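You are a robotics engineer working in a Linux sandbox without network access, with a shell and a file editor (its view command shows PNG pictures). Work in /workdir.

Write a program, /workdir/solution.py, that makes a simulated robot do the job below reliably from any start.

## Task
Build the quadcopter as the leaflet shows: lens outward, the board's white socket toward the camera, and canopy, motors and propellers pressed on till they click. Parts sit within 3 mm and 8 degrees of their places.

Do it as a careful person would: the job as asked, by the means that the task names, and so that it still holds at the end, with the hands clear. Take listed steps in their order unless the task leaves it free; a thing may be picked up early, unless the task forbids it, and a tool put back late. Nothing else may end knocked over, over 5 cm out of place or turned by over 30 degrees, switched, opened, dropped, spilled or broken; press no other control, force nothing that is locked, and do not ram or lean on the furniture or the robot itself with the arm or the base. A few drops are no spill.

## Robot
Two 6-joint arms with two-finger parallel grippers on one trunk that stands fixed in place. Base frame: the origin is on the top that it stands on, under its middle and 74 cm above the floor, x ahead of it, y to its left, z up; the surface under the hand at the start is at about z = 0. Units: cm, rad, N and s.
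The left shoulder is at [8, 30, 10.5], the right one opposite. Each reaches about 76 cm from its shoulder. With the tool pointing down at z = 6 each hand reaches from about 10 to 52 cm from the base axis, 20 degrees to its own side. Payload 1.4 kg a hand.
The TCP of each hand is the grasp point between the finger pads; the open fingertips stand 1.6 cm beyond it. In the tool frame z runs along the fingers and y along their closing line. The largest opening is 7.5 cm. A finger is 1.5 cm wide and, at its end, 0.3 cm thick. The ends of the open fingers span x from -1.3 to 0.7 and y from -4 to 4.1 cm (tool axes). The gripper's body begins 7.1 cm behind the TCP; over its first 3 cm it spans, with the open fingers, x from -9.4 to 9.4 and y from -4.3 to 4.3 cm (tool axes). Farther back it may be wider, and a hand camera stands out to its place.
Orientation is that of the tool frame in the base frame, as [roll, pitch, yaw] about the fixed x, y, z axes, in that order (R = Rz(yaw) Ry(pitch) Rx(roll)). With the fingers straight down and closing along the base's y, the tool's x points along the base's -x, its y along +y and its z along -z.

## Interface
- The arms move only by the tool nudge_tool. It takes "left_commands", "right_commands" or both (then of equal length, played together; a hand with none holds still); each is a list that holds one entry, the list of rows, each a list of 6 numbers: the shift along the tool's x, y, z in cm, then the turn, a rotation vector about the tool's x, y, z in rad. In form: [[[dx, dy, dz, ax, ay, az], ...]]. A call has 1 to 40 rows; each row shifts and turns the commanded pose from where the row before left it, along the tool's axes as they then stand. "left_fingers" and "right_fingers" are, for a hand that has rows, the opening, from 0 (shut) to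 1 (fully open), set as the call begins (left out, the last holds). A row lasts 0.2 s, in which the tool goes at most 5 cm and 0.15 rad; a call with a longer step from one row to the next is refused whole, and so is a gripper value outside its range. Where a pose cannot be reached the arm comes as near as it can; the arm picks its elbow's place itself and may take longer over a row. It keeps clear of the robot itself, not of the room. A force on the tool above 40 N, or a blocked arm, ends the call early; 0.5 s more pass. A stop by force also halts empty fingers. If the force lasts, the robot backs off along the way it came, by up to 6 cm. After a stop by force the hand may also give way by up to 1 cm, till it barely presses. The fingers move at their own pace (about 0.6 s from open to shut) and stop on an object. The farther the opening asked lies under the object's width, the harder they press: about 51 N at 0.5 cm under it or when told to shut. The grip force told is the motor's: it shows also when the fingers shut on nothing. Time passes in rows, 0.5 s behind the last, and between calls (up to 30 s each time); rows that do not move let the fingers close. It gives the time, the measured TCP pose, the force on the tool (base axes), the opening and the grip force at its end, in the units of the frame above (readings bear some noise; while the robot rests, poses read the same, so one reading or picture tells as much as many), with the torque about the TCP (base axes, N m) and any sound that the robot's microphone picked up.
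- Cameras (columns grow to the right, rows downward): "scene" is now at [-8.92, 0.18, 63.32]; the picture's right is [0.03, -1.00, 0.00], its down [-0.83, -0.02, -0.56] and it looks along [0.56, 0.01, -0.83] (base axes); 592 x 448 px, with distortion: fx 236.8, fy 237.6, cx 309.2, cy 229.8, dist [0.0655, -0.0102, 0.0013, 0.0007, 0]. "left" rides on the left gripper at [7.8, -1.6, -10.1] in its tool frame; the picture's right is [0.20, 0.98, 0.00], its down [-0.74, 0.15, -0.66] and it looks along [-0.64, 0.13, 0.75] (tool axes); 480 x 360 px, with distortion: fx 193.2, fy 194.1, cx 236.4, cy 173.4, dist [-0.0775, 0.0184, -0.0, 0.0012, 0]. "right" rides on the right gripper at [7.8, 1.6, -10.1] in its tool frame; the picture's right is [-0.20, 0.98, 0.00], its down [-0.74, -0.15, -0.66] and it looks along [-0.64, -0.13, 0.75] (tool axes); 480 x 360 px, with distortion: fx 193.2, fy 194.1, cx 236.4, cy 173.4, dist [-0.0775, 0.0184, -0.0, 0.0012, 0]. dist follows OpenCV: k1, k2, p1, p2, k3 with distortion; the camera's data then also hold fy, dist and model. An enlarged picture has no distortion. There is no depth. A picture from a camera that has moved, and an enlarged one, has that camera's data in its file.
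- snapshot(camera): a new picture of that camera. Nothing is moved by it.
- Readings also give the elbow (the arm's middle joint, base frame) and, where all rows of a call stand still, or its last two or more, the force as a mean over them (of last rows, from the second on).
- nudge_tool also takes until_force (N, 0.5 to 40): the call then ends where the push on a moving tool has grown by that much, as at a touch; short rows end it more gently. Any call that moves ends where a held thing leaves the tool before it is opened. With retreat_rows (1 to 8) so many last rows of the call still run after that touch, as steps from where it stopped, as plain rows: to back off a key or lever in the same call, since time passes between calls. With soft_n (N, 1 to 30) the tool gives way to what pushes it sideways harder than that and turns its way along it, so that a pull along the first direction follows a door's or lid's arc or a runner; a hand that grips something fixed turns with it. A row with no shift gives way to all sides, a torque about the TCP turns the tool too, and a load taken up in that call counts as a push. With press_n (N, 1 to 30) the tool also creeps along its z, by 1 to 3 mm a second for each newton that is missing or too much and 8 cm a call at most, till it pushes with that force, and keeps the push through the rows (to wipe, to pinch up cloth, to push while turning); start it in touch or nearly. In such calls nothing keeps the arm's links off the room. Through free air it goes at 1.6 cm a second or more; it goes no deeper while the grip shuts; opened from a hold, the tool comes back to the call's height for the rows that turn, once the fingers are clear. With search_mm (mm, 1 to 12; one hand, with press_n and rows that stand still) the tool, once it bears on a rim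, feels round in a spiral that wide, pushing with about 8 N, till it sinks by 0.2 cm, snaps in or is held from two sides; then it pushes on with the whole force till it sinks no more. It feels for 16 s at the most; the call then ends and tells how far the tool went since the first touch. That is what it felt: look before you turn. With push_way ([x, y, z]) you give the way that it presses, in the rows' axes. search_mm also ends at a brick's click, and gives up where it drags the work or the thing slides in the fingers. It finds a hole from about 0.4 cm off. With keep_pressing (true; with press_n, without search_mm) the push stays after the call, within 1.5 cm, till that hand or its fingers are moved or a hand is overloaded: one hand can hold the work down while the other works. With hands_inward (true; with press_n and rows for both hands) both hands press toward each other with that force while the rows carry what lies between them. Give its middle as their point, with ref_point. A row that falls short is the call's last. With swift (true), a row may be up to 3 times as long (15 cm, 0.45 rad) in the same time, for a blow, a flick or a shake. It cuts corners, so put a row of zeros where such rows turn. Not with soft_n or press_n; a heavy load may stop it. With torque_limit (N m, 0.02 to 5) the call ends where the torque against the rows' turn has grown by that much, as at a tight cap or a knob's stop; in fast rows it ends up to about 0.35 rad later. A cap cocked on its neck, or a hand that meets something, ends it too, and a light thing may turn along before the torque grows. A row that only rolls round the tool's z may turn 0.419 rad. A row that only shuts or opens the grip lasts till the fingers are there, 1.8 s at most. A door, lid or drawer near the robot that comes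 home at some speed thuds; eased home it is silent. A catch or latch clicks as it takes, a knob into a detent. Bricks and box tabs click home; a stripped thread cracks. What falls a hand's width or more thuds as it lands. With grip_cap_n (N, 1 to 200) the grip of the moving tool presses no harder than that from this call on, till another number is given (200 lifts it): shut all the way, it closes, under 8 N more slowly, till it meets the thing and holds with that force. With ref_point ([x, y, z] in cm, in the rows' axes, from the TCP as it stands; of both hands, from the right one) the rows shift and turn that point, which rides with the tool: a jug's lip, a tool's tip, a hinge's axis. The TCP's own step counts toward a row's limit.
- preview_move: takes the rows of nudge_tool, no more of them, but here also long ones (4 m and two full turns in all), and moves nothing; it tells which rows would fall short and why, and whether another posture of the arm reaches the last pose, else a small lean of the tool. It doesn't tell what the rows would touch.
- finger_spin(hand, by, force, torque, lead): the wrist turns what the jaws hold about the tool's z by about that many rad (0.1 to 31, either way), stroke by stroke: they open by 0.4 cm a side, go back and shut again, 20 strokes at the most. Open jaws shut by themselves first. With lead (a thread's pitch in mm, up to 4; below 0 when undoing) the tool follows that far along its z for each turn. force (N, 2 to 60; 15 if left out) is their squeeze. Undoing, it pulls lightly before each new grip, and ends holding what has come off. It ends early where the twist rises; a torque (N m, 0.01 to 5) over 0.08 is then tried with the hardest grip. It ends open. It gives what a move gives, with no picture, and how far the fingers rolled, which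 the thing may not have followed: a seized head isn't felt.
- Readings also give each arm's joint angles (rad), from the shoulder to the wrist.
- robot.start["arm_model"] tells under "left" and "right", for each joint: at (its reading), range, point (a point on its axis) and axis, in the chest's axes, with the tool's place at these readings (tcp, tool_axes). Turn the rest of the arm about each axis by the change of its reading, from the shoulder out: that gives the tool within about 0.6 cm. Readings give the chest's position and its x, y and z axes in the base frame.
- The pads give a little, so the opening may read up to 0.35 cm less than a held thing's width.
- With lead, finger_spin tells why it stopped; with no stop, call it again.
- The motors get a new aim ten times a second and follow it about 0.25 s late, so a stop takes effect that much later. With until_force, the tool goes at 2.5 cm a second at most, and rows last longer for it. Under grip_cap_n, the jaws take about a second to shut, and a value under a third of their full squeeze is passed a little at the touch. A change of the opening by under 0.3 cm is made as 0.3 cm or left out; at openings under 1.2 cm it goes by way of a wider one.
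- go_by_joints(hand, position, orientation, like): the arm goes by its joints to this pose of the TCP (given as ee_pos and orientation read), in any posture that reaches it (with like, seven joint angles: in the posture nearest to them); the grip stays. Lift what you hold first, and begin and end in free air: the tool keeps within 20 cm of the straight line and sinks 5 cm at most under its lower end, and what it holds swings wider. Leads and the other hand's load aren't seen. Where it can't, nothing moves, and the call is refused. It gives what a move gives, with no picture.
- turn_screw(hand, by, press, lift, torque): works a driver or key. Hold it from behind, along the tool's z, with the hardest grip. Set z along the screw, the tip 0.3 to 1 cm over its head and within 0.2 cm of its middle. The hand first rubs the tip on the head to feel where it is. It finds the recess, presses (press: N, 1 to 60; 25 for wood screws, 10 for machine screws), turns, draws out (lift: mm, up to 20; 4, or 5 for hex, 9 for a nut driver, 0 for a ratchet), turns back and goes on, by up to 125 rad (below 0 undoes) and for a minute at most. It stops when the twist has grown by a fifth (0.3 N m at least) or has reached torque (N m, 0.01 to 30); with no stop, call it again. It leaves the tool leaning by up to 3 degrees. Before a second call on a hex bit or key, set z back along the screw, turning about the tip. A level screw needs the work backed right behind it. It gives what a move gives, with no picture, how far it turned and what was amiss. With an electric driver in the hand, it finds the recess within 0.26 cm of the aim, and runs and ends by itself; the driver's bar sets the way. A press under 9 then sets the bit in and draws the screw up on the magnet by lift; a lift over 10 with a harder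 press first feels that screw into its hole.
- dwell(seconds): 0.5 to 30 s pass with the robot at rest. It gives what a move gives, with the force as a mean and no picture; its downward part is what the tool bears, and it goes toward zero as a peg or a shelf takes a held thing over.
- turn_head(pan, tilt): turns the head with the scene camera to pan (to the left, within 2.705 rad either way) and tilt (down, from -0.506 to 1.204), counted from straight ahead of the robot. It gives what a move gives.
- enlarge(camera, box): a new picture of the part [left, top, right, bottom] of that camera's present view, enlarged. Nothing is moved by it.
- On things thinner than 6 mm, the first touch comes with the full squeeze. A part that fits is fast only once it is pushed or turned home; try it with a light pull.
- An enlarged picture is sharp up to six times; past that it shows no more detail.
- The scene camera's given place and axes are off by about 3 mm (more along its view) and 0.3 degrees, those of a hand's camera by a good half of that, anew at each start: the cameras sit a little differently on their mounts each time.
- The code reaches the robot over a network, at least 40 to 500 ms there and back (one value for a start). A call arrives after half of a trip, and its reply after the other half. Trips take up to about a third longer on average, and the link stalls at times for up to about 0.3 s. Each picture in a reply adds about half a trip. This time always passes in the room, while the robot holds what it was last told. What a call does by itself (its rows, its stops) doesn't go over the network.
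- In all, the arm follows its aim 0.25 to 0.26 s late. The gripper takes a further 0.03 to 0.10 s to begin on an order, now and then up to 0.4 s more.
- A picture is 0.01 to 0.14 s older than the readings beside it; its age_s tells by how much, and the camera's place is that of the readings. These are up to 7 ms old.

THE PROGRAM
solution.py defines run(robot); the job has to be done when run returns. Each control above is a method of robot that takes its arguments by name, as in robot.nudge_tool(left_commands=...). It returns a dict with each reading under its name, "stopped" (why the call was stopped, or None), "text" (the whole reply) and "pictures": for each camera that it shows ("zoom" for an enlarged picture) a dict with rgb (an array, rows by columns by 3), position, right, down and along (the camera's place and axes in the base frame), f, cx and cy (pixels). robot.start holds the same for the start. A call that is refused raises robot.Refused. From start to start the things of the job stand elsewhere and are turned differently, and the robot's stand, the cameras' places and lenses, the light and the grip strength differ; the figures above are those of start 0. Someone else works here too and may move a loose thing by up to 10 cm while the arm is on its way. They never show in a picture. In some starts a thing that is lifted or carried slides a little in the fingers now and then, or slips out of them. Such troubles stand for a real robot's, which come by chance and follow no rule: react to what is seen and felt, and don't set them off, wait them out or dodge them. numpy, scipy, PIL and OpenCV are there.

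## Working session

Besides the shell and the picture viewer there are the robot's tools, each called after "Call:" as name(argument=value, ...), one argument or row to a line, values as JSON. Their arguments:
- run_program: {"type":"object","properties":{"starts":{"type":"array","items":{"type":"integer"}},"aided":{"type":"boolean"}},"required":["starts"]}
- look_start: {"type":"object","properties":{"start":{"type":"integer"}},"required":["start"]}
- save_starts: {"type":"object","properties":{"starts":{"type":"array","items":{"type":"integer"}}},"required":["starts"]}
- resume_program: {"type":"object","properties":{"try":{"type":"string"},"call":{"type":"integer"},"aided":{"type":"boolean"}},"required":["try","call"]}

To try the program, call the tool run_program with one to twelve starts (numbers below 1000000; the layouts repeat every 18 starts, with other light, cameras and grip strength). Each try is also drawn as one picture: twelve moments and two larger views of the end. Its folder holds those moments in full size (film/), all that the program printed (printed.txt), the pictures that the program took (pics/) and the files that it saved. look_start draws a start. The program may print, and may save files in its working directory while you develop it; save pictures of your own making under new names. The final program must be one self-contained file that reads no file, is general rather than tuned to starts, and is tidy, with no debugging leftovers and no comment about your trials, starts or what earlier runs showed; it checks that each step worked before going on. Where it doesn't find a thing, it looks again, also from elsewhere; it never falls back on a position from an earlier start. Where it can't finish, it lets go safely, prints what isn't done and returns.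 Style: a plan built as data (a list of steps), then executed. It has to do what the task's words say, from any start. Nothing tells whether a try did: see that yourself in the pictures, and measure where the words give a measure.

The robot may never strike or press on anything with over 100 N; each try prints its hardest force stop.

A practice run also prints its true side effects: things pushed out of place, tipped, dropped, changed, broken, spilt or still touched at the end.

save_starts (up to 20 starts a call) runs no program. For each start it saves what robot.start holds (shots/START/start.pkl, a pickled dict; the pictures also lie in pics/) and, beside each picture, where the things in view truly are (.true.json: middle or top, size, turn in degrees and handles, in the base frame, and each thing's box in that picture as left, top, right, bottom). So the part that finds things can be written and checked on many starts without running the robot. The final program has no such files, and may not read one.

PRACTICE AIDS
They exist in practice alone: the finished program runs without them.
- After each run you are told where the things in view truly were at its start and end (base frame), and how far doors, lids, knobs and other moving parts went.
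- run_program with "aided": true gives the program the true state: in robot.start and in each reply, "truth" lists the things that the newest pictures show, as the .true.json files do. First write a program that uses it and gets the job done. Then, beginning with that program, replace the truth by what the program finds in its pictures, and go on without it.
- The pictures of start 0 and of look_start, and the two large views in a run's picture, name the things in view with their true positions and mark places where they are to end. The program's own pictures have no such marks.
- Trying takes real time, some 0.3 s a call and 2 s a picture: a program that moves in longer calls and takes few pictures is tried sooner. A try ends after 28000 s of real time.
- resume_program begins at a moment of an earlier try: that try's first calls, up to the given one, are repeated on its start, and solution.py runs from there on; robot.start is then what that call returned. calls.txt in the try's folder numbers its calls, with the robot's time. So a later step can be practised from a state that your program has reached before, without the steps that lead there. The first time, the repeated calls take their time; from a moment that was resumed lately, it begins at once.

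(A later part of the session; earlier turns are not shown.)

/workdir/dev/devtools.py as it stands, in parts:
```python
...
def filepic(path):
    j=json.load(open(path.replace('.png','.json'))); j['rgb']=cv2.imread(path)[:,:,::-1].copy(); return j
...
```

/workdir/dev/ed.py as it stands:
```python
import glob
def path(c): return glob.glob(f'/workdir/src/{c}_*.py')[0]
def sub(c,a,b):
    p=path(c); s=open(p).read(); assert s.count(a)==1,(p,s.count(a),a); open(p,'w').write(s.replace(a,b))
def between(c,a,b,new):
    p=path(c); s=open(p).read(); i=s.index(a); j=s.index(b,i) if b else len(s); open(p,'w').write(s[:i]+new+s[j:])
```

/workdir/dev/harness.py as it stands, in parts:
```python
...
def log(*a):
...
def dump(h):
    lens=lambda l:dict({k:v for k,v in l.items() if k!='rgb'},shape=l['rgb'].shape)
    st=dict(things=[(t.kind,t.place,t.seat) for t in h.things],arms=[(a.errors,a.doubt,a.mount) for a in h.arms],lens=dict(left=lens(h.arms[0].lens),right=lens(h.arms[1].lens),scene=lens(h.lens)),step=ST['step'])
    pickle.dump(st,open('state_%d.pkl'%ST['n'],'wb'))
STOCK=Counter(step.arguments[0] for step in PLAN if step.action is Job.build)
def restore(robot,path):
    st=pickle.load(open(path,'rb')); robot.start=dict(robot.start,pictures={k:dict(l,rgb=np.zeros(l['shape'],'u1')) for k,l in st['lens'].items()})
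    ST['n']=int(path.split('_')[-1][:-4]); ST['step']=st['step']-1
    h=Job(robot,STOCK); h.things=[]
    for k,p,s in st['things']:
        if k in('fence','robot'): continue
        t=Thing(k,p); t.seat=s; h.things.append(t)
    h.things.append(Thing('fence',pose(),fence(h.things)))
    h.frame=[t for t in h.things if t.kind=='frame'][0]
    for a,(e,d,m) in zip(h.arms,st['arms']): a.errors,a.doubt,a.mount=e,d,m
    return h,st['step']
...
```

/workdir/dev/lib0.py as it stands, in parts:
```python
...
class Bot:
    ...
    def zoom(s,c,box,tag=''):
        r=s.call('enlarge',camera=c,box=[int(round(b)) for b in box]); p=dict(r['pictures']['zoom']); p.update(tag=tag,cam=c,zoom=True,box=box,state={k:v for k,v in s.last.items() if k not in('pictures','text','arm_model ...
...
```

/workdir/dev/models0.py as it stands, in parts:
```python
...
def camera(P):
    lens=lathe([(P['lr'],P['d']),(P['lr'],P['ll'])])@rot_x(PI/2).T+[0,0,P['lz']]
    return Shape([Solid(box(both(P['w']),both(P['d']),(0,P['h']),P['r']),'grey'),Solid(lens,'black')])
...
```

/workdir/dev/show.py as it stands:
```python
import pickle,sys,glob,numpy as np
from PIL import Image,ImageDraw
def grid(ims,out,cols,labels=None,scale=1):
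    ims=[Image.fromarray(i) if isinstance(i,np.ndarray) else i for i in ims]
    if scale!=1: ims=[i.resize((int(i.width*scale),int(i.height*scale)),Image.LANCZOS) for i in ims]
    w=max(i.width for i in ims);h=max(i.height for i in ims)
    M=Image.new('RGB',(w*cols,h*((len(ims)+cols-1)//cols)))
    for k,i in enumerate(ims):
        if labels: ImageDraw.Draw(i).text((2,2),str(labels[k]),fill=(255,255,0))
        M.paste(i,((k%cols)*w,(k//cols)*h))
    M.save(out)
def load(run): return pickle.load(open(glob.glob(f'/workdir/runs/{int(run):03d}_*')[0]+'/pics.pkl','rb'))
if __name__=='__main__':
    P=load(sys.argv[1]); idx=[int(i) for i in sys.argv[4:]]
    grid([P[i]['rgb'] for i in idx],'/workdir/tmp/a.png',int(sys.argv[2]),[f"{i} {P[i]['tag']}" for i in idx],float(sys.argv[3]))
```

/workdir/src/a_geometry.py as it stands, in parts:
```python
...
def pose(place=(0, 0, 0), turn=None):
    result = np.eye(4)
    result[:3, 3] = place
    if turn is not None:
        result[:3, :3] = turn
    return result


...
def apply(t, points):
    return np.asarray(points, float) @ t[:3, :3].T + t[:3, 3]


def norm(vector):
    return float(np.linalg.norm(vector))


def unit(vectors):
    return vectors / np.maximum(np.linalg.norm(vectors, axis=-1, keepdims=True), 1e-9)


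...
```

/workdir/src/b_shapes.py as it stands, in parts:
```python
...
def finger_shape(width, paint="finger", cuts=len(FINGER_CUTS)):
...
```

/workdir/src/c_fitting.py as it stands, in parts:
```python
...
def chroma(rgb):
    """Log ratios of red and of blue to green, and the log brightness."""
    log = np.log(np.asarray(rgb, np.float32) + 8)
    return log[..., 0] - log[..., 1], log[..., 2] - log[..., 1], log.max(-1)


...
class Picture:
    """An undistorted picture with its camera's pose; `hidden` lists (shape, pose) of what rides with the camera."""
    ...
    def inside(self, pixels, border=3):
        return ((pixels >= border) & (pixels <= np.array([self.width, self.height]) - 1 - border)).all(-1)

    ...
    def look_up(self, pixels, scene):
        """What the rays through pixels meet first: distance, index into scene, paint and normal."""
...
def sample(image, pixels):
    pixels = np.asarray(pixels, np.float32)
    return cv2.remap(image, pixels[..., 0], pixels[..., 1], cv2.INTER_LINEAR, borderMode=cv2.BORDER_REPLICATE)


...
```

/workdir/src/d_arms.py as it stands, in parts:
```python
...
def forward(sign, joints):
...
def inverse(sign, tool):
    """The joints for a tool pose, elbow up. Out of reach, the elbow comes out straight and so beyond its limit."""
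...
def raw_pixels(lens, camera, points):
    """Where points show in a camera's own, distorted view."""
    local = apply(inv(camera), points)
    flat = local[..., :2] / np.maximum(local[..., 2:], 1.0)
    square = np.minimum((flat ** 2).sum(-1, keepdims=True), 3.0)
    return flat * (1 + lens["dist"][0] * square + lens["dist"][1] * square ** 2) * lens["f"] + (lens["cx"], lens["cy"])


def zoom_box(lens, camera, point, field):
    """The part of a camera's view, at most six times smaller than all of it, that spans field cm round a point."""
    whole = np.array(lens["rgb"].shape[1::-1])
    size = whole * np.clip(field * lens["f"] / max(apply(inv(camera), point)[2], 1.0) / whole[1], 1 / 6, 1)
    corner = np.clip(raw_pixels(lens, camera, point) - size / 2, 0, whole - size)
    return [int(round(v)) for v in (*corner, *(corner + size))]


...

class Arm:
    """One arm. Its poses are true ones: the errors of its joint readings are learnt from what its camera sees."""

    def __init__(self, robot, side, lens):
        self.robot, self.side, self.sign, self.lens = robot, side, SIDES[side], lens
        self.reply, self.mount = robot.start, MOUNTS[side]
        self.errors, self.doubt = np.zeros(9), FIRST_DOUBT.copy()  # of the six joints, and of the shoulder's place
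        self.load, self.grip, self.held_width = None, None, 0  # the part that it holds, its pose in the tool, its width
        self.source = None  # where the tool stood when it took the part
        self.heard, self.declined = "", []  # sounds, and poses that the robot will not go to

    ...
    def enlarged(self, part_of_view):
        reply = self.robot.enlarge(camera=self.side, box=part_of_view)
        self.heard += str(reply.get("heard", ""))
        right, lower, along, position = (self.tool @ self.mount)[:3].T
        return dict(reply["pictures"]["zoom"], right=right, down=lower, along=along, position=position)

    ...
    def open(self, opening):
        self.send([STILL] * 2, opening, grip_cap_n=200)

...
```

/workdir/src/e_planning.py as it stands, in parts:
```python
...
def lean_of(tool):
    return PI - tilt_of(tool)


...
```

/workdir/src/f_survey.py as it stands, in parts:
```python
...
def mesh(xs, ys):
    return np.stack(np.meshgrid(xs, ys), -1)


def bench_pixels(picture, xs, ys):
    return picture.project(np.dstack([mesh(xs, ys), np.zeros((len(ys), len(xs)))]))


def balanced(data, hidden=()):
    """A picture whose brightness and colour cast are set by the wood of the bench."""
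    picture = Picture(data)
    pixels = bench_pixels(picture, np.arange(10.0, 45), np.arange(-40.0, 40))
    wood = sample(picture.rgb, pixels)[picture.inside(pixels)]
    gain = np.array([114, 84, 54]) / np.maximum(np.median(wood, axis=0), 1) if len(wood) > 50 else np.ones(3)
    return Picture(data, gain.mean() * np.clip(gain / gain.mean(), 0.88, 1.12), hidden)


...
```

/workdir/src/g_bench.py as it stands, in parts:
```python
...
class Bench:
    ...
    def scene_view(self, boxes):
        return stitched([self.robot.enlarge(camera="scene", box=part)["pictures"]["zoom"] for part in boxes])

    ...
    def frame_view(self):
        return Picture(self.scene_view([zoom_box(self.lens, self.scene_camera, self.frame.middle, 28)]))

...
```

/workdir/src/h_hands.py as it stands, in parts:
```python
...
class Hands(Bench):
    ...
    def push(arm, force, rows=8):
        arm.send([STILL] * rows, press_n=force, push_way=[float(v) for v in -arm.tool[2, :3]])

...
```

View /workdir/tmp/a.png

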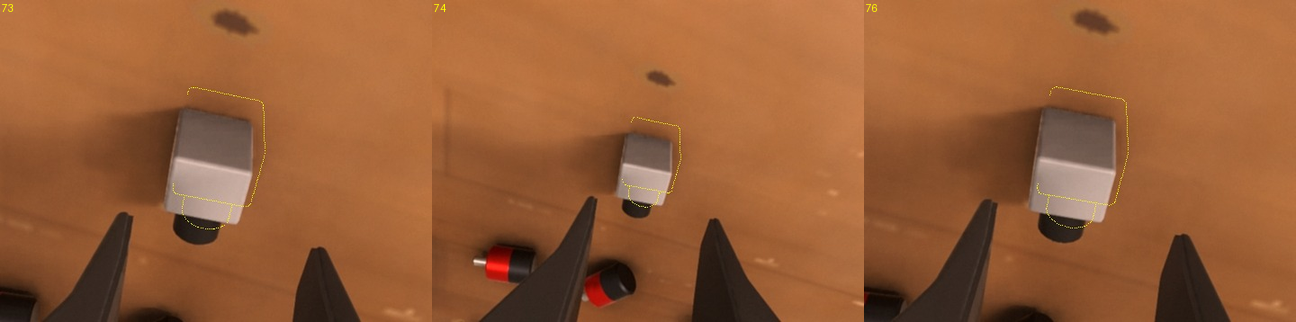

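```bash
cd /workdir && ls shots | wc -l; ls shots/5 shots/5/pics; ls runs/037_start84 | head; ls runs/037_start84/pics | head -5; cat dev/devtools.py | head -40; sed -n 110,217p src/c_fitting.py
```

```text
18
shots/5:
pics
start.pkl

shots/5/pics:
000_left.json
000_left.png
000_left.true.json
000_right.json
000_right.png
000_right.true.json
000_scene.json
000_scene.png
000_scene.true.json
calls.txt
film
film.png
fits
log.txt
pics
printed.txt
solution.py
state_0.pkl
state_119.pkl
000_left.json
000_left.png
000_right.json
000_right.png
000_scene.json
import glob, pickle, json, sys
def loadsrc(ns, upto='z'):
    for f in sorted(glob.glob('/workdir/src/*.py')):
        if f.split('/')[-1][0]<=upto: exec(compile(open(f).read(),f,'exec'),ns)
loadsrc(globals())
from show import grid, load
np.set_printoptions(precision=3,suppress=True,linewidth=170)
def draw(pic,items,k=1,gain=1.3,cols=((255,255,0),(255,0,255),(0,255,0),(255,255,255))):
    im=np.clip(pic.rgb*gain,0,255).astype('u1')
    if k!=1: im=cv2.resize(im,None,fx=k,fy=k,interpolation=cv2.INTER_CUBIC)
    for i,(sh,T) in enumerate(items):
        l=outline(pic,sh,T,[x for j,x in enumerate(items) if j!=i],count=900)
        for (x,y),w in zip((l.pixels+0.5)*k-0.5,l.weights):
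            im[int(round(y)),int(round(x))]=cols[i%4] if w>0.5 else (255,80,80)
    return im
def filepic(path):
    j=json.load(open(path.replace('.png','.json'))); j['rgb']=cv2.imread(path)[:,:,::-1].copy(); return j
def fitparams(build,params,free,groups,iters=4,reach=(6,4,3,3),verbose=True,sig=0.3,doubt=(1,1,1,.1,.1,.1)):
    """groups: list of [pictures, pose, others]; joint fit of poses and params"""
    P=dict(params)
    for it in range(iters):
        keys=set(G[4] if len(G)>4 else None for G in groups); B_=lambda Q:{k:(build(Q) if k is None else build(Q,k)) for k in keys}
        SH=B_(P); n=len(free); H=np.eye(n)/sig**2; g=-np.array([P[k]-params[k] for k in free])/sig**2
        SH2=[]
        for k in free:
            Q=dict(P);Q[k]+=0.004;SH2.append(B_(Q))
        for G in groups:
            key=G[4] if len(G)>4 else None; sh=SH[key]; sh2=[x[key] for x in SH2]
            pics,T=G[0],G[1]; oth=G[2] if len(G)>2 else ()
            f=fit_edges(pics,sh,T,np.array(G[3] if len(G)>3 else doubt),oth,reaches=(reach[it],),count=900);G[1]=T=f.pose
            Js=[];ws=[];rs=[]
            for p in pics:
                l=outline(p,sh,T,oth,900)
                if not len(l.points): continue
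                off,st=edge_candidates(p,l,reach[it])
                v=st*np.exp(-0.5*(off/(reach[it]/2.2))**2);su=v.sum(1)
                loc=apply(inv(T),l.points)
                # which edge each point lies on
                A=sh.ends[:,0];B=sh.ends[:,1]-A
                t=np.clip(np.einsum('nek,ek->ne',loc[:,None]-A,B)/(B*B).sum(1),0,1)
    share = ((total[index] - marks) / lengths[index])[:, None]
    chosen = edges[index]
    points = apply(place, shape.ends[chosen, 0] * share + shape.ends[chosen, 1] * (1 - share))
    pixels = picture.project(points)
    normals = unit(ends[index, 1] - ends[index, 0])[:, ::-1] * (1, -1)
    outward = picture.project(points + 0.01 * shape.faces[chosen].sum(1) @ place[:3, :3].T) - pixels
    normals *= np.where((outward * normals).sum(1) < 0, -1, 1)[:, None]
    keep = picture.inside(pixels, border)
    points, pixels, normals, chosen = points[keep], pixels[keep], normals[keep], chosen[keep]

    scene = [(shape, place), *others, *picture.hidden]
    reach = np.linalg.norm(points - picture.pose[:3, 3], axis=1)
    offset = normals * (0.012 * picture.f / reach)[:, None]
    depth_in, body_in, inner, normal_in = picture.look_up(pixels - offset, scene)
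    depth_out, body_out, outer, normal_out = picture.look_up(pixels + offset, scene)
    keep = (body_in == 0) & (np.abs(depth_in - reach) < 0.25) & ((body_out <= 0) | (depth_out > reach))
    same = inner == outer
    flush = same & ((normal_in * normal_out).sum(1) > 0.9) & (np.abs(depth_out - reach) < 0.25)
    keep &= ~flush & (np.minimum(depth_out, depth_in) > reach - 0.25) & (outer != "finger")
    weights = np.where(same, 0.3, 1.0) * np.where(shape.faint[shape.owner[chosen]], 0.3, 1.0)
    return Outline(points[keep], pixels[keep], normals[keep], inner[keep], outer[keep], weights[keep])


def paint_step(picture, line, inside, outside, blur=0):
    """How well the paints at pixels inside and outside the outline's points differ as they should."""
    result = np.zeros(inside.shape[:2], np.float32)
    for inner, outer in set(zip(line.inner, line.outer)):
        rows = (line.inner == inner) & (line.outer == outer)
        signs = [(name, sign) for name, sign in ((inner, 1), (outer, -1)) if name in PAINTS and inner != outer]
        for name, sign in signs:
            image = picture.paint(name, blur)
            result[rows] += sign * (sample(image, inside[rows]) - sample(image, outside[rows])) / len(signs)
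    return result


def edge_candidates(picture, line, reach, keep=4):
    """The likeliest edges along each normal of an outline: their offsets in pixels and their strengths."""
    steps = np.arange(-reach - 2, reach + 3)
    along = line.pixels[:, None] + steps[:, None] * line.normals[:, None]
    side = 1.2 * line.normals[:, None, ::-1] * (1, -1)
    profile = sum(sample(picture.smooth, along + k * side) for k in (-1, 0, 1)) / 3
    slope = np.linalg.norm(profile[:, 2:] - profile[:, :-2], axis=2)
    before, middle, after = slope[:, :-2], slope[:, 1:-1], slope[:, 2:]
    spots, gap = along[:, 2:-2], 2.5 * line.normals[:, None]
    painted = np.isin(line.inner, list(PAINTS)) & (line.inner != line.outer)
    likely = np.where(painted[:, None], 0.08 + np.clip(paint_step(picture, line, spots - gap, spots + gap), 0, 1), 0.6)
    alike = sample(picture.paint("grey"), spots - gap) * sample(picture.paint("grey"), spots + gap)
    likely += 0.3 * alike * (np.isin(line.inner, ("grey", "black")) & (line.outer == ""))[:, None]  # as before the robot
    dimness = np.clip(np.sqrt(60 / (profile[:, 2:-2].mean(2) + 8)), 1, 2)
    strength = ramp(middle * dimness, 2, 14) * likely * ((middle >= before) & (middle > after) & picture.inside(spots))
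    peak = steps[2:-2] + np.clip(0.5 * (before - after) / np.minimum(before - 2 * middle + after, -1e-6), -0.5, 0.5)
    best = np.argsort(-strength, axis=1)[:, :keep]
    return np.take_along_axis(peak, best, 1), np.take_along_axis(strength, best, 1)


def slopes(picture, line, centre):
    """How far each point of an outline moves along its normal as the shape shifts and turns about centre."""
    local = apply(inv(picture.pose), line.points)
    push = np.c_[line.normals, -(line.normals * local[:, :2]).sum(1) / local[:, 2]] * (picture.f / local[:, 2:])
    push = push @ picture.pose[:3, :3].T
    return np.c_[push, np.cross(line.points - centre, push)]


def fit_edges(pictures, shape, start, doubt, others=(), reaches=(12, 5, 3), expected=None, count=500):
    """Moves a shape till its edges lie on those in the pictures. doubt: the spread (6) round the expected pose."""
    place, expected = start, start if expected is None else expected
    prior = np.diag(1 / np.square(doubt)) if np.ndim(doubt) == 1 else np.linalg.inv(doubt)
    for reach in reaches:
        lines = [(p, line) for p in pictures if len((line := outline(p, shape, place, others, count)).points)]
        if not lines:
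            return Fit(place, 0.0, 0, np.linalg.inv(prior))
        found = [edge_candidates(p, line, reach) for p, line in lines]
        offsets, strengths = np.vstack([f[0] for f in found]), np.vstack([f[1] for f in found])
        jacobian = np.vstack([slopes(p, line, place[:3, 3]) for p, line in lines])
        weights = np.concatenate([line.weights for _, line in lines])
        trust = weights * min(1.0, 60 / weights.sum())
        drift, step = step_between(expected, place), np.zeros(6)
        for width in np.geomspace(reach / 1.5, max(reach / 6, 0.9), 8).repeat(2):
            votes = strengths * np.exp(-0.5 * ((offsets - (jacobian @ step)[:, None]) / width) ** 2)
            support = votes.sum(1)
            aim = (votes * offsets).sum(1) / (support + 1e-9)
            pull = trust * support / (support + 0.15) / max(width / 1.5, 0.7) ** 2
            information = jacobian.T @ (jacobian * pull[:, None]) + prior
            step = np.linalg.solve(information, jacobian.T @ (pull * aim) - prior @ drift)
        place = stepped(place, step)
    match = float(weights @ np.minimum(2 * support, 1) / weights.sum())
    return Fit(place, match, float(weights.sum()), np.linalg.inv(information))


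def slide_onto(picture, shape, start, span, others=()):
    """Shifts a shape across the view, by up to span cm, to where its paints show best. Gives the pose and a score."""
    middle = apply(start, shape.middle)
    scale = picture.scale(middle)
    line = outline(picture, shape, start, others, count=200, border=-span * scale)
    rows = np.flatnonzero(np.isin(line.inner, list(PAINTS)) & (line.inner != line.outer))
    if len(rows) < 8:
        return start, 0.0
    line = Outline(*(field[rows] for field in line))
    pitch = max(0.12 * scale, span * scale / 16, 1.5)
    ticks = np.arange(-round(span * scale / pitch), round(span * scale / pitch) + 1) * pitch
    shifts = np.stack(np.meshgrid(ticks, ticks), -1).reshape(-1, 2)
    spots, gap = line.pixels[:, None] + shifts, 1.2 * pitch * line.normals[:, None]
    steps = paint_step(picture, line, spots - gap, spots + gap, max(round(pitch / 2), 1)) * picture.inside(spots)
    scores = line.weights @ steps / line.weights.sum()
    best = np.argmax(scores * (1 - 0.15 * (shifts ** 2).sum(1) / (span * scale) ** 2))
    eye = picture.pose[:3, 3]
    moved = eye + picture.rays(picture.project(middle) + shifts[best]) * norm(middle - eye)
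    return pose(moved - middle) @ start, float(scores[best])
```

```bash
cd /workdir && cat > tmp/w1.py <<'E'
import sys,glob,os; sys.path.insert(0,'/workdir/dev')
from devtools import *
rows={}
for d in sorted(glob.glob('/workdir/runs/*_start*'))+sorted(glob.glob('/workdir/shots/*')):
    n=int(d.split('start')[-1]) if 'runs' in d else int(d.split('/')[-1])
    if n in rows or not os.path.exists(d+'/pics/000_left.json'): continue
    if 'runs' in d and os.path.exists(d+'/log.txt') and 'call 0' not in open(d+'/log.txt').readline(): continue
    r=[]
    for cam in('scene','left','right'):
        j=filepic(f'{d}/pics/000_{cam}.png'); p=Picture(j)
        px=bench_pixels(p,np.arange(10.,45),np.arange(-40.,40)); w=np.median(sample(p.rgb,px)[p.inside(px)],axis=0)
        u,v,y=chroma(w); r+=[u,v,y]
        if cam!='scene':
            sh=finger_shape(7.5); T=p.pose@inv(MOUNTS[cam]); g=mesh(np.arange(0,480,3.),np.arange(0,360,3.)).reshape(-1,2)
            hit=(p.look_up(g,[(sh,T)])[1]==0).reshape(120,160); hit=cv2.erode(np.uint8(hit),np.ones((3,3)))>0
            f=np.median(p.rgb[::3,::3][hit],axis=0); r+=list(chroma(f))
    rows[n]=np.array(r,float)
A=np.array([rows[n] for n in sorted(rows)])
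for n in sorted(rows):
    r=rows[n]
    if abs(r[3]-r[4]-.69)>.2 or abs(r[9]-r[10]-.69)>.2 or n>70: print(n,'scene',r[:3].round(2),'L wood',r[3:6].round(2),'fing',r[6:9].round(2),'R wood',r[9:12].round(2),'fing',r[12:].round(2))
print(len(A)); print(A.mean(0).round(2)); print(A.std(0).round(3))
print('wood-finger L',(A[:,3:6]-A[:,6:9]).mean(0),(A[:,3:6]-A[:,6:9]).std(0))
print('wood-finger R',(A[:,9:12]-A[:,12:]).mean(0),(A[:,9:12]-A[:,12:]).std(0))
print('L-scene',(A[:,3:6]-A[:,:3]).mean(0),(A[:,3:6]-A[:,:3]).std(0))
E
python3 tmp/w1.py
```

```text
8 scene [ 0.24 -0.37  4.86] L wood [ 0.24 -0.35  4.82] fing [ 0.   -0.02  3.89] R wood [ 0.13 -0.09  4.93] fing [-0.02  0.    3.91]
13 scene [ 0.17 -0.28  4.55] L wood [ 0.12 -0.25  4.45] fing [-0.14  0.07  3.74] R wood [ 0.25 -0.31  4.51] fing [-0.03  0.08  3.64]
40 scene [ 0.21 -0.26  4.36] L wood [ 0.22 -0.27  4.69] fing [-0.02  0.11  3.89] R wood [ 0.27 -0.28  4.8 ] fing [0.   0.04 3.83]
44 scene [ 0.34 -0.41  4.71] L wood [ 0.36 -0.43  4.78] fing [ 0.09 -0.1   3.87] R wood [ 0.31 -0.09  4.78] fing [ 0.09 -0.07  3.89]
46 scene [ 0.19 -0.28  4.71] L wood [ 0.23 -0.3   4.67] fing [-0.05  0.07  3.85] R wood [ 0.21 -0.25  4.68] fing [-0.02  0.02  3.74]
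73 scene [ 0.28 -0.42  4.7 ] L wood [ 0.3  -0.41  4.71] fing [ 0.04 -0.05  3.83] R wood [ 0.35 -0.41  4.49] fing [ 0.06 -0.07  3.5 ]
79 scene [ 0.31 -0.41  4.79] L wood [ 0.25 -0.36  4.75] fing [0.   0.   3.83] R wood [ 0.33 -0.44  4.7 ] fing [ 0.08 -0.06  3.61]
84 scene [ 0.2  -0.35  4.58] L wood [ 0.47 -0.5   4.96] fing [ 0.21 -0.14  4.06] R wood [ 0.38 -0.45  4.71] fing [ 0.1  -0.08  3.76]
85 scene [ 0.27 -0.42  4.78] L wood [ 0.19 -0.36  4.75] fing [-0.02 -0.02  3.87] R wood [ 0.3  -0.39  4.82] fing [ 0.04 -0.05  3.85]
86 scene [ 0.27 -0.36  4.94] L wood [ 0.25 -0.32  4.49] fing [0.   0.03 3.58] R wood [ 0.16 -0.2   4.79] fing [ 0.   -0.02  3.76]
87 scene [ 0.29 -0.38  4.89] L wood [ 0.27 -0.38  4.61] fing [ 0.05 -0.03  3.74] R wood [ 0.31 -0.38  4.62] fing [ 0.03 -0.03  3.61]
88 scene [ 0.26 -0.39  4.86] L wood [ 0.31 -0.38  4.9 ] fing [ 0.06 -0.04  3.97] R wood [ 0.29 -0.39  4.92] fing [ 0.05 -0.05  3.81]
89 scene [ 0.3  -0.42  4.7 ] L wood [ 0.32 -0.45  4.72] fing [ 0.07 -0.1   3.81] R wood [ 0.35 -0.41  4.61] fing [ 0.08 -0.09  3.64]
44
[ 0.27 -0.38  4.67  0.27 -0.37  4.7   0.02 -0.02  3.81  0.28 -0.35  4.69  0.03 -0.03  3.7 ]
[0.041 0.047 0.133 0.054 0.051 0.129 0.053 0.05  0.127 0.051 0.079 0.143 0.041 0.045 0.156]
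wood-finger L [ 0.251 -0.35   0.884] [0.021 0.014 0.051]
wood-finger R [ 0.253 -0.325  0.99 ] [0.034 0.07  0.069]
L-scene [-0.003  0.006  0.028] [0.054 0.033 0.153]
```

```bash
cd /workdir && python3 - <<'E'
import sys; sys.path.insert(0,'dev')
from ed import *
sub('d','''class Arm:
    """One arm.''','''def white_balance(lens, mount):
    """The gains that make the open fingers their usual dark grey in a picture of a hand's camera."""
    spots = raw_pixels(lens, mount, [solid.corners.mean(0) for solid in finger_shape(7.5).solids if solid.corners[0, 2] < 1])
    grey = np.median(sample(cv2.blur(np.float32(lens["rgb"]), (5, 5)), spots[None])[0], axis=0)
    return np.clip(np.array([36, 35, 34]) / np.maximum(grey, 1), 0.6, 1.6)


class Arm:
    """One arm.''')
sub('d','''        self.reply, self.mount = robot.start, MOUNTS[side]
''','''        self.reply, self.mount, self.gains = robot.start, MOUNTS[side], white_balance(lens, MOUNTS[side])
''')
sub('d','''        return dict(reply["pictures"]["zoom"], right=right, down=lower, along=along, position=position)''',
'''        zoom = reply["pictures"]["zoom"]
        return dict(zoom, rgb=np.minimum(zoom["rgb"] * self.gains, 255), right=right, down=lower, along=along, position=position)''')
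sub('g','''        return Picture(self.scene_view([zoom_box(''','''        return balanced(self.scene_view([zoom_box(''')
sub('f','0.88, 1.12','0.84, 1.17')
s=open('dev/harness.py').read()
s=s.replace("""    h=Job(robot,STOCK); h.things=[]
""","""    h=Job(robot,STOCK); h.things=[]
    first=sorted(glob.glob('/workdir/runs/*_start%s'%path.split('/')[-2].split('start')[-1]))
    first=[d for d in first if os.path.exists(d+'/state_0.pkl')][0]
    for a in h.arms: a.gains=white_balance(dict(a.lens,rgb=cv2.imread(first+'/pics/000_%s.png'%a.side)[:,:,::-1]),MOUNTS[a.side])
""")
open('dev/harness.py','w').write(s)
E
cat > tmp/w2.py <<'E'
import sys,glob,os; sys.path.insert(0,'/workdir/dev')
from devtools import *
rows={}; ims=[]
for d in sorted(glob.glob('/workdir/runs/*_start*'))+sorted(glob.glob('/workdir/shots/*')):
    n=int(d.split('start')[-1]) if 'runs' in d else int(d.split('/')[-1])
    if n in rows or not os.path.exists(d+'/pics/000_left.json'): continue
    if 'runs' in d and os.path.exists(d+'/log.txt') and 'call 0' not in open(d+'/log.txt').readline(): continue
    r=[]
    for cam in('left','right'):
        j=filepic(f'{d}/pics/000_{cam}.png'); g=white_balance(j,MOUNTS[cam]); p=Picture(j,g)
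        px=bench_pixels(p,np.arange(10.,45),np.arange(-40.,40)); w=np.median(sample(p.rgb,px)[p.inside(px)],axis=0)
        r+=[*g,*chroma(w)]
        if n in(84,13):
            im=np.clip(p.rgb*1.3,0,255).astype('u1')
            for x,y in raw_pixels(j,MOUNTS[cam],[s.corners.mean(0) for s in finger_shape(7.5).solids if s.corners[0,2]<1]): cv2.circle(im,(int(x),int(y)),2,(255,255,0),-1)
            ims.append(im[::1,::1])
    rows[n]=np.array(r,float)
A=np.array([rows[n] for n in sorted(rows)])
print(A.mean(0).round(2)); print(A.std(0).round(3)); print(np.median(A,0).round(2)); print(A.min(0).round(2));print(A.max(0).round(2)); print(rows[84])
cv2.imwrite('/workdir/tmp/a.png',cv2.resize(np.hstack(ims),None,fx=.6,fy=.6)[:,:,::-1])
E
python3 tmp/w2.py
```

```text
[ 1.14  1.15  1.19  0.26 -0.35  4.8   1.29  1.35  1.4   0.24 -0.33  4.91]
[0.214 0.206 0.231 0.03  0.029 0.073 0.226 0.212 0.213 0.05  0.095 0.075]
[ 1.1   1.11  1.15  0.26 -0.34  4.81  1.3   1.31  1.42  0.24 -0.36  4.92]
[ 0.79  0.82  0.8   0.18 -0.43  4.63  0.77  0.88  0.85  0.1  -0.47  4.73]
[ 1.55  1.6   1.6   0.32 -0.29  4.94  1.6   1.6   1.6   0.37  0.06  5.05]
[ 0.813  1.045  1.256  0.232 -0.341  4.771  1.101  1.264  1.437  0.257 -0.356  4.801]
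```

View /workdir/tmp/a.png

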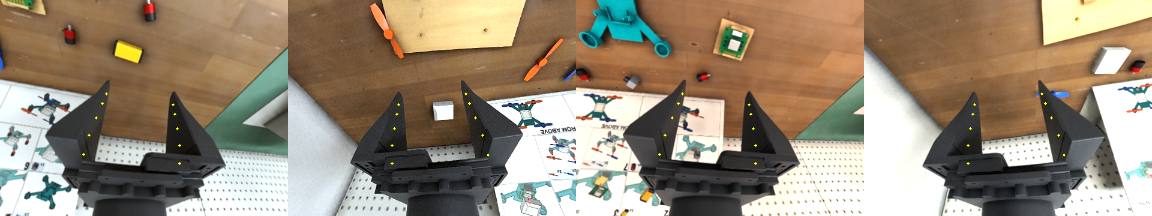

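```bash
cd /workdir && python3 - <<'E'
import sys; sys.path.insert(0,'dev')
from ed import *
sub('d','''    return np.clip(np.array([36, 35, 34]) / np.maximum(grey, 1), 0.6, 1.6)''','''    gains = np.array([1.03, 1, 0.96]) / (grey + 5)
    return np.clip(gains / gains.mean(), 0.75, 1.3)''')
sub('d','make the open fingers their usual dark grey in','make the open fingers grey in')
E
python3 tmp/w2.py; for s in 86 87 88; do echo "== $s"; grep -n "Trouble" runs/037_start$s/log.txt | cut -c1-120; done; n=$(grep -n "slides off" runs/037_start88/log.txt | head -1 | cut -d: -f1); sed -n "$((n-32)),$((n+2))p" runs/037_start88/log.txt | grep -v "^slide\|^room" | cut -c1-150
```

```text
[ 0.99  0.99  1.01  0.26 -0.35  4.69  0.97  1.    1.03  0.25 -0.33  4.66]
[0.056 0.014 0.058 0.026 0.023 0.119 0.046 0.014 0.049 0.043 0.08  0.133]
[ 0.99  0.99  1.02  0.27 -0.36  4.69  0.96  1.    1.04  0.26 -0.36  4.63]
[ 0.82  0.96  0.86  0.19 -0.4   4.49  0.86  0.97  0.92  0.11 -0.4   4.42]
[ 1.16  1.03  1.17  0.32 -0.31  4.96  1.06  1.03  1.13  0.33  0.02  4.96]
[ 0.816  1.015  1.169  0.263 -0.377  4.774  0.897  1.004  1.099  0.275 -0.379  4.611]
== 86
739:Trouble the blue slides off its seat 
808:Trouble the blue does not click 
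== 87
458:Trouble the left arm was stopped: stopped in row 12 (left hand): the held thing left the tool; the commanded pose is
717:Trouble the left arm was stopped: stopped in row 8 (left hand): the held thing left the tool; the commanded pose is 
883:Trouble the orange slides off its seat 
1035:Trouble the right arm was stopped: stopped in row 3 (right hand): the held thing left the tool; the commanded pose 
== 88
828:Trouble the orange slides off its seat 
miss [-0.11 0.09 0.01] [0.33 0.30 -0.08]
533 t624 R5 {'grip_cap_n': 35, 'right_fingers': 0.0} -> [24.32 -36.37 2.00] F-2 -1 1 w1.39 g31  
534 t625 R3  -> [24.25 -36.35 5.85] F0 0 -1 w1.39 g31  
  #214 load orange m0.96 n261 [0.01 0.01 -0.01] [0.25 0.40 0.03]
grip [-0.00 0.00 -0.02 -0.01 0.00 0.00]
537 t629 R15  -> [12.37 -2.50 10.52] F-1 -2 -1 w1.39 g31  
  #215 load orange m0.92 n262 [0.00 0.00 0.01] [0.21 -0.17 0.01]
  #216 find frame m0.72 n180 [0.24 -0.17 -0.19] [-0.74 0.18 -0.12]
540 t631 R7  -> [12.14 -2.54 8.41] F-0 0 1 w1.39 g31  
  #217 refit frame m0.75 n105 [-0.08 0.02 0.00] [-0.03 -0.03 0.01]
  #218 load orange m0.95 n276 [0.01 0.00 -0.00] [0.20 -0.15 -0.01]
miss [0.18 0.04 2.08] [-0.05 -0.63 -0.50] F [-0.20 0.30 0.90]
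542 t634 R7  -> [12.30 -2.36 7.44] F-0 0 0 w1.39 g31  
  #219 refit frame m0.76 n110 [-0.02 0.06 0.01] [0.13 0.02 0.13]
  #220 load orange m0.95 n258 [0.00 0.00 0.01] [0.10 -0.14 -0.01]
miss [-0.03 -0.09 1.13] [-0.11 0.17 0.01] F [-0.50 0.10 0.30]
544 t636 R7  -> [12.32 -2.44 6.89] F-0 0 2 w1.39 g31  
545 t637 R1  -> [12.29 -2.43 6.67] F-0 1 1 w1.39 g31  
546 t638 R1  -> [12.36 -2.44 6.49] F-0 0 1 w1.39 g31  
547 t638 R1  -> [12.27 -2.40 6.41] F2 1 6 w1.39 g31  
  #221 refit frame m0.78 n111 [-0.07 -0.00 0.00] [0.13 -0.03 0.00]
  #222 load orange m0.99 n251 [0.00 0.00 0.02] [0.16 -0.06 -0.04]
miss [-0.04 -0.04 0.11] [0.13 -0.06 0.03] F [1.80 1.30 6.10]
ENTER orange 0.11
549 t641 R8 {'press_n': 12} -> [12.22 -2.42 6.35] F4 2 13 w1.39 g31  
550 t643 R8 {'press_n': 20} -> [11.81 -2.51 6.20] F3 -1 20 w1.39 g31  
551 t646 R8 {'press_n': 30} -> [10.22 -2.92 5.41] F-1 1 27 w1.39 g31  
Trouble the orange slides off its seat 
552 t647 R5  -> [11.61 -2.58 8.31] F-1 0 -0 w1.39 g30  
guess frame 0.35 0.45 0.24 [17.69 4.31 -0.00] yaw-169 tilt3
```

```bash
cd /workdir && grep -m2 press_n runs/037_start88/calls.txt | cut -c1-400; cat > tmp/p1.py <<'E'
import sys,glob,os,re; sys.path.insert(0,'/workdir/dev')
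from devtools import *
data=[]
for d in sorted(glob.glob('/workdir/runs/0[23]*_start*')):
    if not os.path.exists(d+'/log.txt'): continue
    L=open(d+'/log.txt').read().split('\n'); fit=None; prev=None; frame=None
    for i,l in enumerate(L):
        if m:=re.match(r'  #(\d+) refit frame',l): fit=int(m[1])
        if m:=re.match(r'(\d+) t\d+ ([LR])\d+ (.*)-> \[(.*?)\] F(\S+) (\S+) (\S+) ',l):
            pos=np.array(m[4].split(),float); F=np.array([m[5],m[6],m[7]],float); p=re.search(r"'press_n': (\d+)",m[3])
            if p and int(p[1])>=12 and fit:
                k=pickle.load(open(d+'/fits/%04d.pkl'%fit,'rb'))
                if int(p[1])==12: start=prev; kind=[x for x in L[i-3:i] if x.startswith('ENTER')]; kind=kind[-1].split()[1] if kind else '?'
                data.append(dict(run=d[-11:],call=int(m[1]),sign=1 if m[2]=='L' else -1,force=int(p[1]),F=F,F0=start[1],d=pos-start[0],tool=k['tool'],frame=k['fit'],snap='snap' in l,kind=kind))
            prev=(pos,F)
pickle.dump(data,open('/workdir/tmp/push.pkl','wb')); print(len(data))
for x in data:
    if norm(x['d'][:2])>.33:
        out=unit((x['tool'][:3,3]-x['frame'][:3,3])[:2]); T=x['tool']
        print(x['run'],x['call'],x['kind'],x['force'],x['snap'],'d',x['d'].round(1),'F',x['F'],'out %.2f'%(out@x['d'][:2]),'toolx %.2f tooly %.2f'%tuple(x['d'][:2]@T[:2,:2]),'lean %.0f'%np.degrees(lean_of(T)))
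for kind in('canopy','motor','orange','blue'):
    print(kind,Counter(x['force'] for x in data if x['snap'] and x['kind']==kind))
E
python3 tmp/p1.py
```

```text
440
/020_start1 366 orange 30 True d [-0.1  0.3 -0.6] F [-0. -3. 29.] out 0.29 toolx 0.33 tooly -0.09 lean 1
023_start37 118 canopy 30 True d [-0.1  0.3 -0.7] F [-2.  1. 28.] out -0.03 toolx 0.06 tooly 0.35 lean 18
023_start37 204 motor 30 True d [ 0.1  0.4 -1. ] F [-6.  0. 31.] out 0.17 toolx 0.12 tooly -0.37 lean 0
023_start37 249 motor 30 True d [-0.4  0.  -1. ] F [ 2.  6. 29.] out 0.21 toolx 0.29 tooly 0.25 lean 1
023_start37 296 motor 30 True d [-0.1  0.4 -1.2] F [-7. -0. 28.] out -0.26 toolx 0.09 tooly -0.35 lean 1
023_start37 359 motor 30 True d [-0.4  0.  -0.9] F [ 1.  7. 32.] out -0.18 toolx 0.10 tooly 0.35 lean 1
023_start37 390 orange 30 True d [-0.1  0.3 -0.8] F [ 0. -2. 25.] out 0.30 toolx 0.36 tooly -0.07 lean 1
023_start38 270 motor 30 True d [ 0.4  0.4 -1.1] F [-5.  0. 29.] out 0.55 toolx 0.49 tooly -0.24 lean 1
024_start41 355 motor 30 True d [ 0.1  0.4 -1.2] F [-5.  1. 27.] out -0.37 toolx 0.19 tooly -0.33 lean 1
024_start42 259 motor 30 True d [-0.5  0.1 -1.2] F [ 4.  3. 28.] out 0.27 toolx 0.36 tooly 0.32 lean 1
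024_start42 406 orange 30 True d [-0.1  0.3 -0.6] F [-1. -2. 28.] out 0.31 toolx 0.32 tooly -0.11 lean 1
024_start44 540 blue 20 False d [-0.2  1.1 -0.7] F [-0. -2. 17.] out 0.73 toolx 1.05 tooly -0.03 lean 19
024_start44 541 blue 30 False d [-0.4  1.  -1.7] F [-1. -8. 28.] out 0.55 toolx 1.01 tooly -0.24 lean 19
024_start45 416 motor 30 True d [ 0.2  0.3 -1. ] F [-6.  2. 30.] out 0.35 toolx 0.24 tooly -0.28 lean 1
024_start46 369 motor 30 True d [-0.3 -0.2 -1. ] F [ 3. -4. 29.] out 0.05 toolx 0.14 tooly -0.35 lean 1
024_start46 475 orange 30 True d [-0.3  0.1 -0.8] F [ 4.  1. 28.] out -0.14 toolx 0.32 tooly 0.13 lean 1
024_start46 508 blue 20 False d [-0.5  0.1 -0.2] F [ 6. -0. 19.] out 0.40 toolx 0.46 tooly 0.09 lean 19
024_start46 509 blue 30 True d [-0.8 -0.  -0.7] F [10. -1. 28.] out 0.49 toolx 0.72 tooly -0.05 lean 19
024_start54 627 blue 30 True d [-0.2  0.3 -0.8] F [-1. -3. 27.] out 0.06 toolx 0.29 tooly -0.20 lean 1
026_start58 356 motor 30 True d [-0.1  0.3 -0.8] F [ 1. -2. 30.] out 0.30 toolx 0.32 tooly -0.10 lean 1
026_start58 675 orange 30 False d [-0.1  0.4 -1. ] F [ 0. -3. 30.] out 0.32 toolx 0.40 tooly -0.04 lean 2
026_start58 790 orange 30 False d [ 0.1  0.4 -0.7] F [-1. -3. 30.] out 0.19 toolx 0.39 tooly 0.00 lean 0
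026_start58 938 orange 30 False d [-0.   0.4 -0.9] F [ 1. -4. 30.] out 0.26 toolx 0.37 tooly 0.01 lean 3
026_start63 222 motor 30 True d [ 0.1  0.5 -0.8] F [-1. -2. 29.] out 0.30 toolx 0.46 tooly 0.01 lean 0
026_start63 491 motor 30 True d [-0.1  0.4 -1. ] F [-4. -2. 29.] out 0.23 toolx 0.31 tooly -0.27 lean 0
026_start65 262 motor 30 True d [ 0.2  0.4 -1.4] F [-4.  0. 27.] out -0.18 toolx 0.29 tooly -0.26 lean 1
026_start65 492 orange 30 True d [-0.1 -0.4 -0.7] F [-0.  2. 30.] out 0.23 toolx 0.37 tooly 0.05 lean 1
026_start65 557 blue 30 True d [-0.1  0.4 -0.7] F [-2. -3. 28.] out 0.13 toolx 0.35 tooly -0.16 lean 1
028_start58 760 orange 12 False d [ 0.1  1.  -0.2] F [-1. -2.  9.] out 0.53 toolx -0.85 tooly -0.20 lean 30
028_start58 761 orange 20 False d [ 0.2  2.6 -1.9] F [-2.  2. 14.] out 1.37 toolx -2.20 tooly -0.54 lean 30
028_start58 762 orange 30 False d [ 0.2  2.7 -3. ] F [-6. -5. 31.] out 1.48 toolx -2.32 tooly -0.51 lean 30
037_start73 344 motor 30 True d [ 0.   0.4 -1.2] F [-6. -1. 28.] out -0.22 toolx 0.17 tooly -0.35 lean 1
037_start73 423 motor 30 True d [-0.1  0.3 -0.8] F [-6. -3. 30.] out 0.22 toolx 0.14 tooly -0.31 lean 1
037_start73 457 orange 30 False d [-0.2  0.5 -0.5] F [ 1. -3. 28.] out 0.44 toolx 0.50 tooly -0.12 lean 1
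037_start73 530 orange 30 True d [-0.1 -0.3 -0.8] F [-1.  2. 28.] out 0.14 toolx 0.32 tooly 0.12 lean 6
037_start79 247 motor 30 True d [-0.6  0.1 -1.1] F [ 5. -5. 27.] out 0.52 toolx 0.57 tooly -0.15 lean 7
037_start79 329 motor 30 False d [-0.4 -0.3 -0.7] F [ 4.  0. 28.] out 0.48 toolx 0.50 tooly -0.09 lean 1
037_start79 551 orange 30 True d [-0.1 -0.3 -0.7] F [-1.  3. 28.] out 0.14 toolx 0.33 tooly 0.13 lean 0
037_start85 354 motor 30 True d [-0.4 -0.1 -1. ] F [ 3.  6. 31.] out 0.38 toolx 0.32 tooly 0.31 lean 0
037_start85 491 motor 30 True d [-0.2  0.3 -1.1] F [-4. -5. 29.] out 0.07 toolx 0.15 tooly -0.30 lean 0
037_start86 482 blue 20 False d [-0.3 -1.2 -0.4] F [ 1.  4. 21.] out 0.88 toolx 1.16 tooly 0.03 lean 19
037_start86 552 blue 30 False d [-0.2 -0.4 -0.9] F [-1.  3. 25.] out 0.40 toolx 0.44 tooly 0.12 lean 0
037_start87 629 orange 20 False d [-0.1 -0.9 -0.5] F [ 0.  4. 19.] out 0.64 toolx 0.88 tooly -0.01 lean 12
037_start87 812 orange 20 True d [ 0.   0.3 -0.6] F [-2. -4. 20.] out 0.25 toolx -0.30 tooly 0.04 lean 25
037_start88 517 blue 30 True d [-0.4 -0.3 -1. ] F [ 3.  0. 28.] out 0.18 toolx 0.47 tooly -0.22 lean 1
037_start88 550 orange 20 False d [-0.5 -0.1 -0.2] F [ 3. -1. 20.] out 0.35 toolx 0.47 tooly -0.03 lean 6
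037_start88 551 orange 30 False d [-2.  -0.5 -1. ] F [-1.  1. 27.] out 1.59 toolx 2.10 tooly -0.14 lean 6
037_start88 654 blue 30 True d [-0.3 -0.1 -1.1] F [ 4. -1. 29.] out -0.16 toolx 0.32 tooly -0.09 lean 0
037_start89 615 orange 30 True d [-0.1  0.3 -1.1] F [-0. -2. 26.] out -0.29 toolx 0.32 tooly -0.09 lean 1
canopy Counter({20: 16, 30: 6})
motor Counter({20: 38, 30: 33, 12: 8})
orange Counter({20: 20, 30: 14, 12: 6})
blue Counter({20: 21, 30: 13, 12: 4})
```

```bash
cd /workdir && cat > tmp/p2.py <<'E'
import sys; sys.path.insert(0,'/workdir/dev')
from devtools import *
from scipy.optimize import nnls
data=[x for x in pickle.load(open('/workdir/tmp/push.pkl','rb')) if norm(x['d'][:2])<.85]
def jac(sign,T,pt):
    q=inverse(sign,T); return np.array([(apply(forward(sign,q+1e-4*e),pt)-apply(T,pt))/1e-4 for e in np.eye(6)]).T
for zz in(0,1.5,3):
    A=[];b=[]
    for x in data:
        J0=jac(x['sign'],x['tool'],(0,0,0)); J=jac(x['sign'],x['tool'],(0,0,zz)); tau=J.T@(x['F']-x['F0'])
        A.append((J0*tau)[:2]); b.append(x['d'][:2])
    A=np.vstack(A);b=np.concatenate(b); c,r=nnls(A,b); print(zz,c*1e5,'rms',b.std(),(b-A@c).std())
    rat=[]
    for x in data:
        J=jac(x['sign'],x['tool'],(0,0,0)); C=J@np.diag(c)@J.T; w=C@[0,0,1.]; rat.append([w[2],w[:2]@x['tool'][:2,0]/w[2],w[:2]@x['tool'][:2,1]/w[2],*np.linalg.eigvalsh(C)])
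    print(np.mean(rat,0),np.std(rat,0))
E
python3 tmp/p2.py; head -3 runs/037_start88/calls.txt | cut -c1-300
```

```text
0 [ 0.     0.     0.     7.095 20.617  0.   ] rms 0.125385958926778 0.10296638544918627
[ 0.003  2.867 -0.224 -0.     0.041  0.059] [0.002 5.861 6.019 0.    0.001 0.001]
1.5 [ 0.     0.     0.     6.649 18.033  0.   ] rms 0.125385958926778 0.10669646225431935
[ 0.003  2.856 -0.236 -0.     0.039  0.052] [0.002 5.909 5.937 0.    0.001 0.001]
3 [ 0.     0.     0.     6.229 14.475  0.   ] rms 0.125385958926778 0.11018773489909686
[ 0.002  2.83  -0.261 -0.     0.036  0.042] [0.002 6.028 5.773 0.    0.001 0.001]
1 0.5 s preview_move
2 2.5 s nudge_tool
3 2.7 s preview_move
```

```bash
cd /workdir && cat > tmp/p3.py <<'E'
import sys; sys.path.insert(0,'/workdir/dev')
from devtools import *
from scipy.optimize import least_squares
data=[x for x in pickle.load(open('/workdir/tmp/push.pkl','rb')) if norm(x['d'][:2])<.85]
def jac(sign,T):
    q=inverse(sign,T); return np.array([(forward(sign,q+1e-4*e)-T)[:3,3]/1e-4 for e in np.eye(6)]).T
Js=np.array([jac(x['sign'],x['tool']) for x in data]); F=np.array([x['F'] for x in data]); d=np.array([x['d'] for x in data]); X=np.array([x['tool'][:3,:3] for x in data])
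def res(p,used):
    C=np.einsum('nij,j,nkj->nik',Js,np.exp(p)*1e-5,Js)
    rhs=used*d[:,:2]-C[:,:2,2]*F[:,2:]
    return np.r_[(np.linalg.solve(C[:,:2,:2],rhs[...,None])[...,0]-F[:,:2]).ravel(),30*(C[:,2,2].mean()/.04-1),.5*(p-np.log([2,2,2,10,10,10]))]
print('raw',F[:,:2].std())
for used in(0,1):
    r=least_squares(res,np.log([2,2,2,10,10,10]),args=(used,),loss='soft_l1',f_scale=2); print(used,np.exp(r.x),res(r.x,used)[:-7].std())
    C=np.einsum('nij,j,nkj->nik',Js,np.exp(r.x)*1e-5,Js); w=C[:,:,2]/C[:,2:,2]; print(' way',np.abs(w[:,:2]).mean(),np.abs(w[:,:2]).max(),'eig',np.linalg.eigvalsh(C).mean(0))
lx=np.einsum('ni,ni->n',F[:,:2],X[:,:2,0])/F[:,2]; lean=-X[:,2,0]
for a,b in((-1,-.15),(-.15,-.05),(-.05,.05),(.05,.15),(.15,1)):
    m=(lean>a)&(lean<=b)&(F[:,2]>16); print(a,b,m.sum(),lx[m].mean().round(2),lx[m].std().round(2))
E
python3 tmp/p3.py 2>&1 | grep -v Warn
```

```text
raw 2.0942995204592267
0 [  30.54     0.471    2.287   34.845  173.61  2499.05 ] 0.865430705959135
 way 1.394741570672974 2.7199916823820773 eig [0.025 0.456 1.097]
1 [  25.869    0.882    1.448   38.472  175.083 2118.231] 0.8477850187711111
 way 1.4315958049845523 2.9750628247025217 eig [0.024 0.44  1.004]
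-1 -0.15 3 -0.32 0.02
-0.15 -0.05 11 -0.21 0.06
-0.05 0.05 164 -0.15 0.05
0.05 0.15 24 -0.03 0.05
0.15 1 38 0.07 0.05
```

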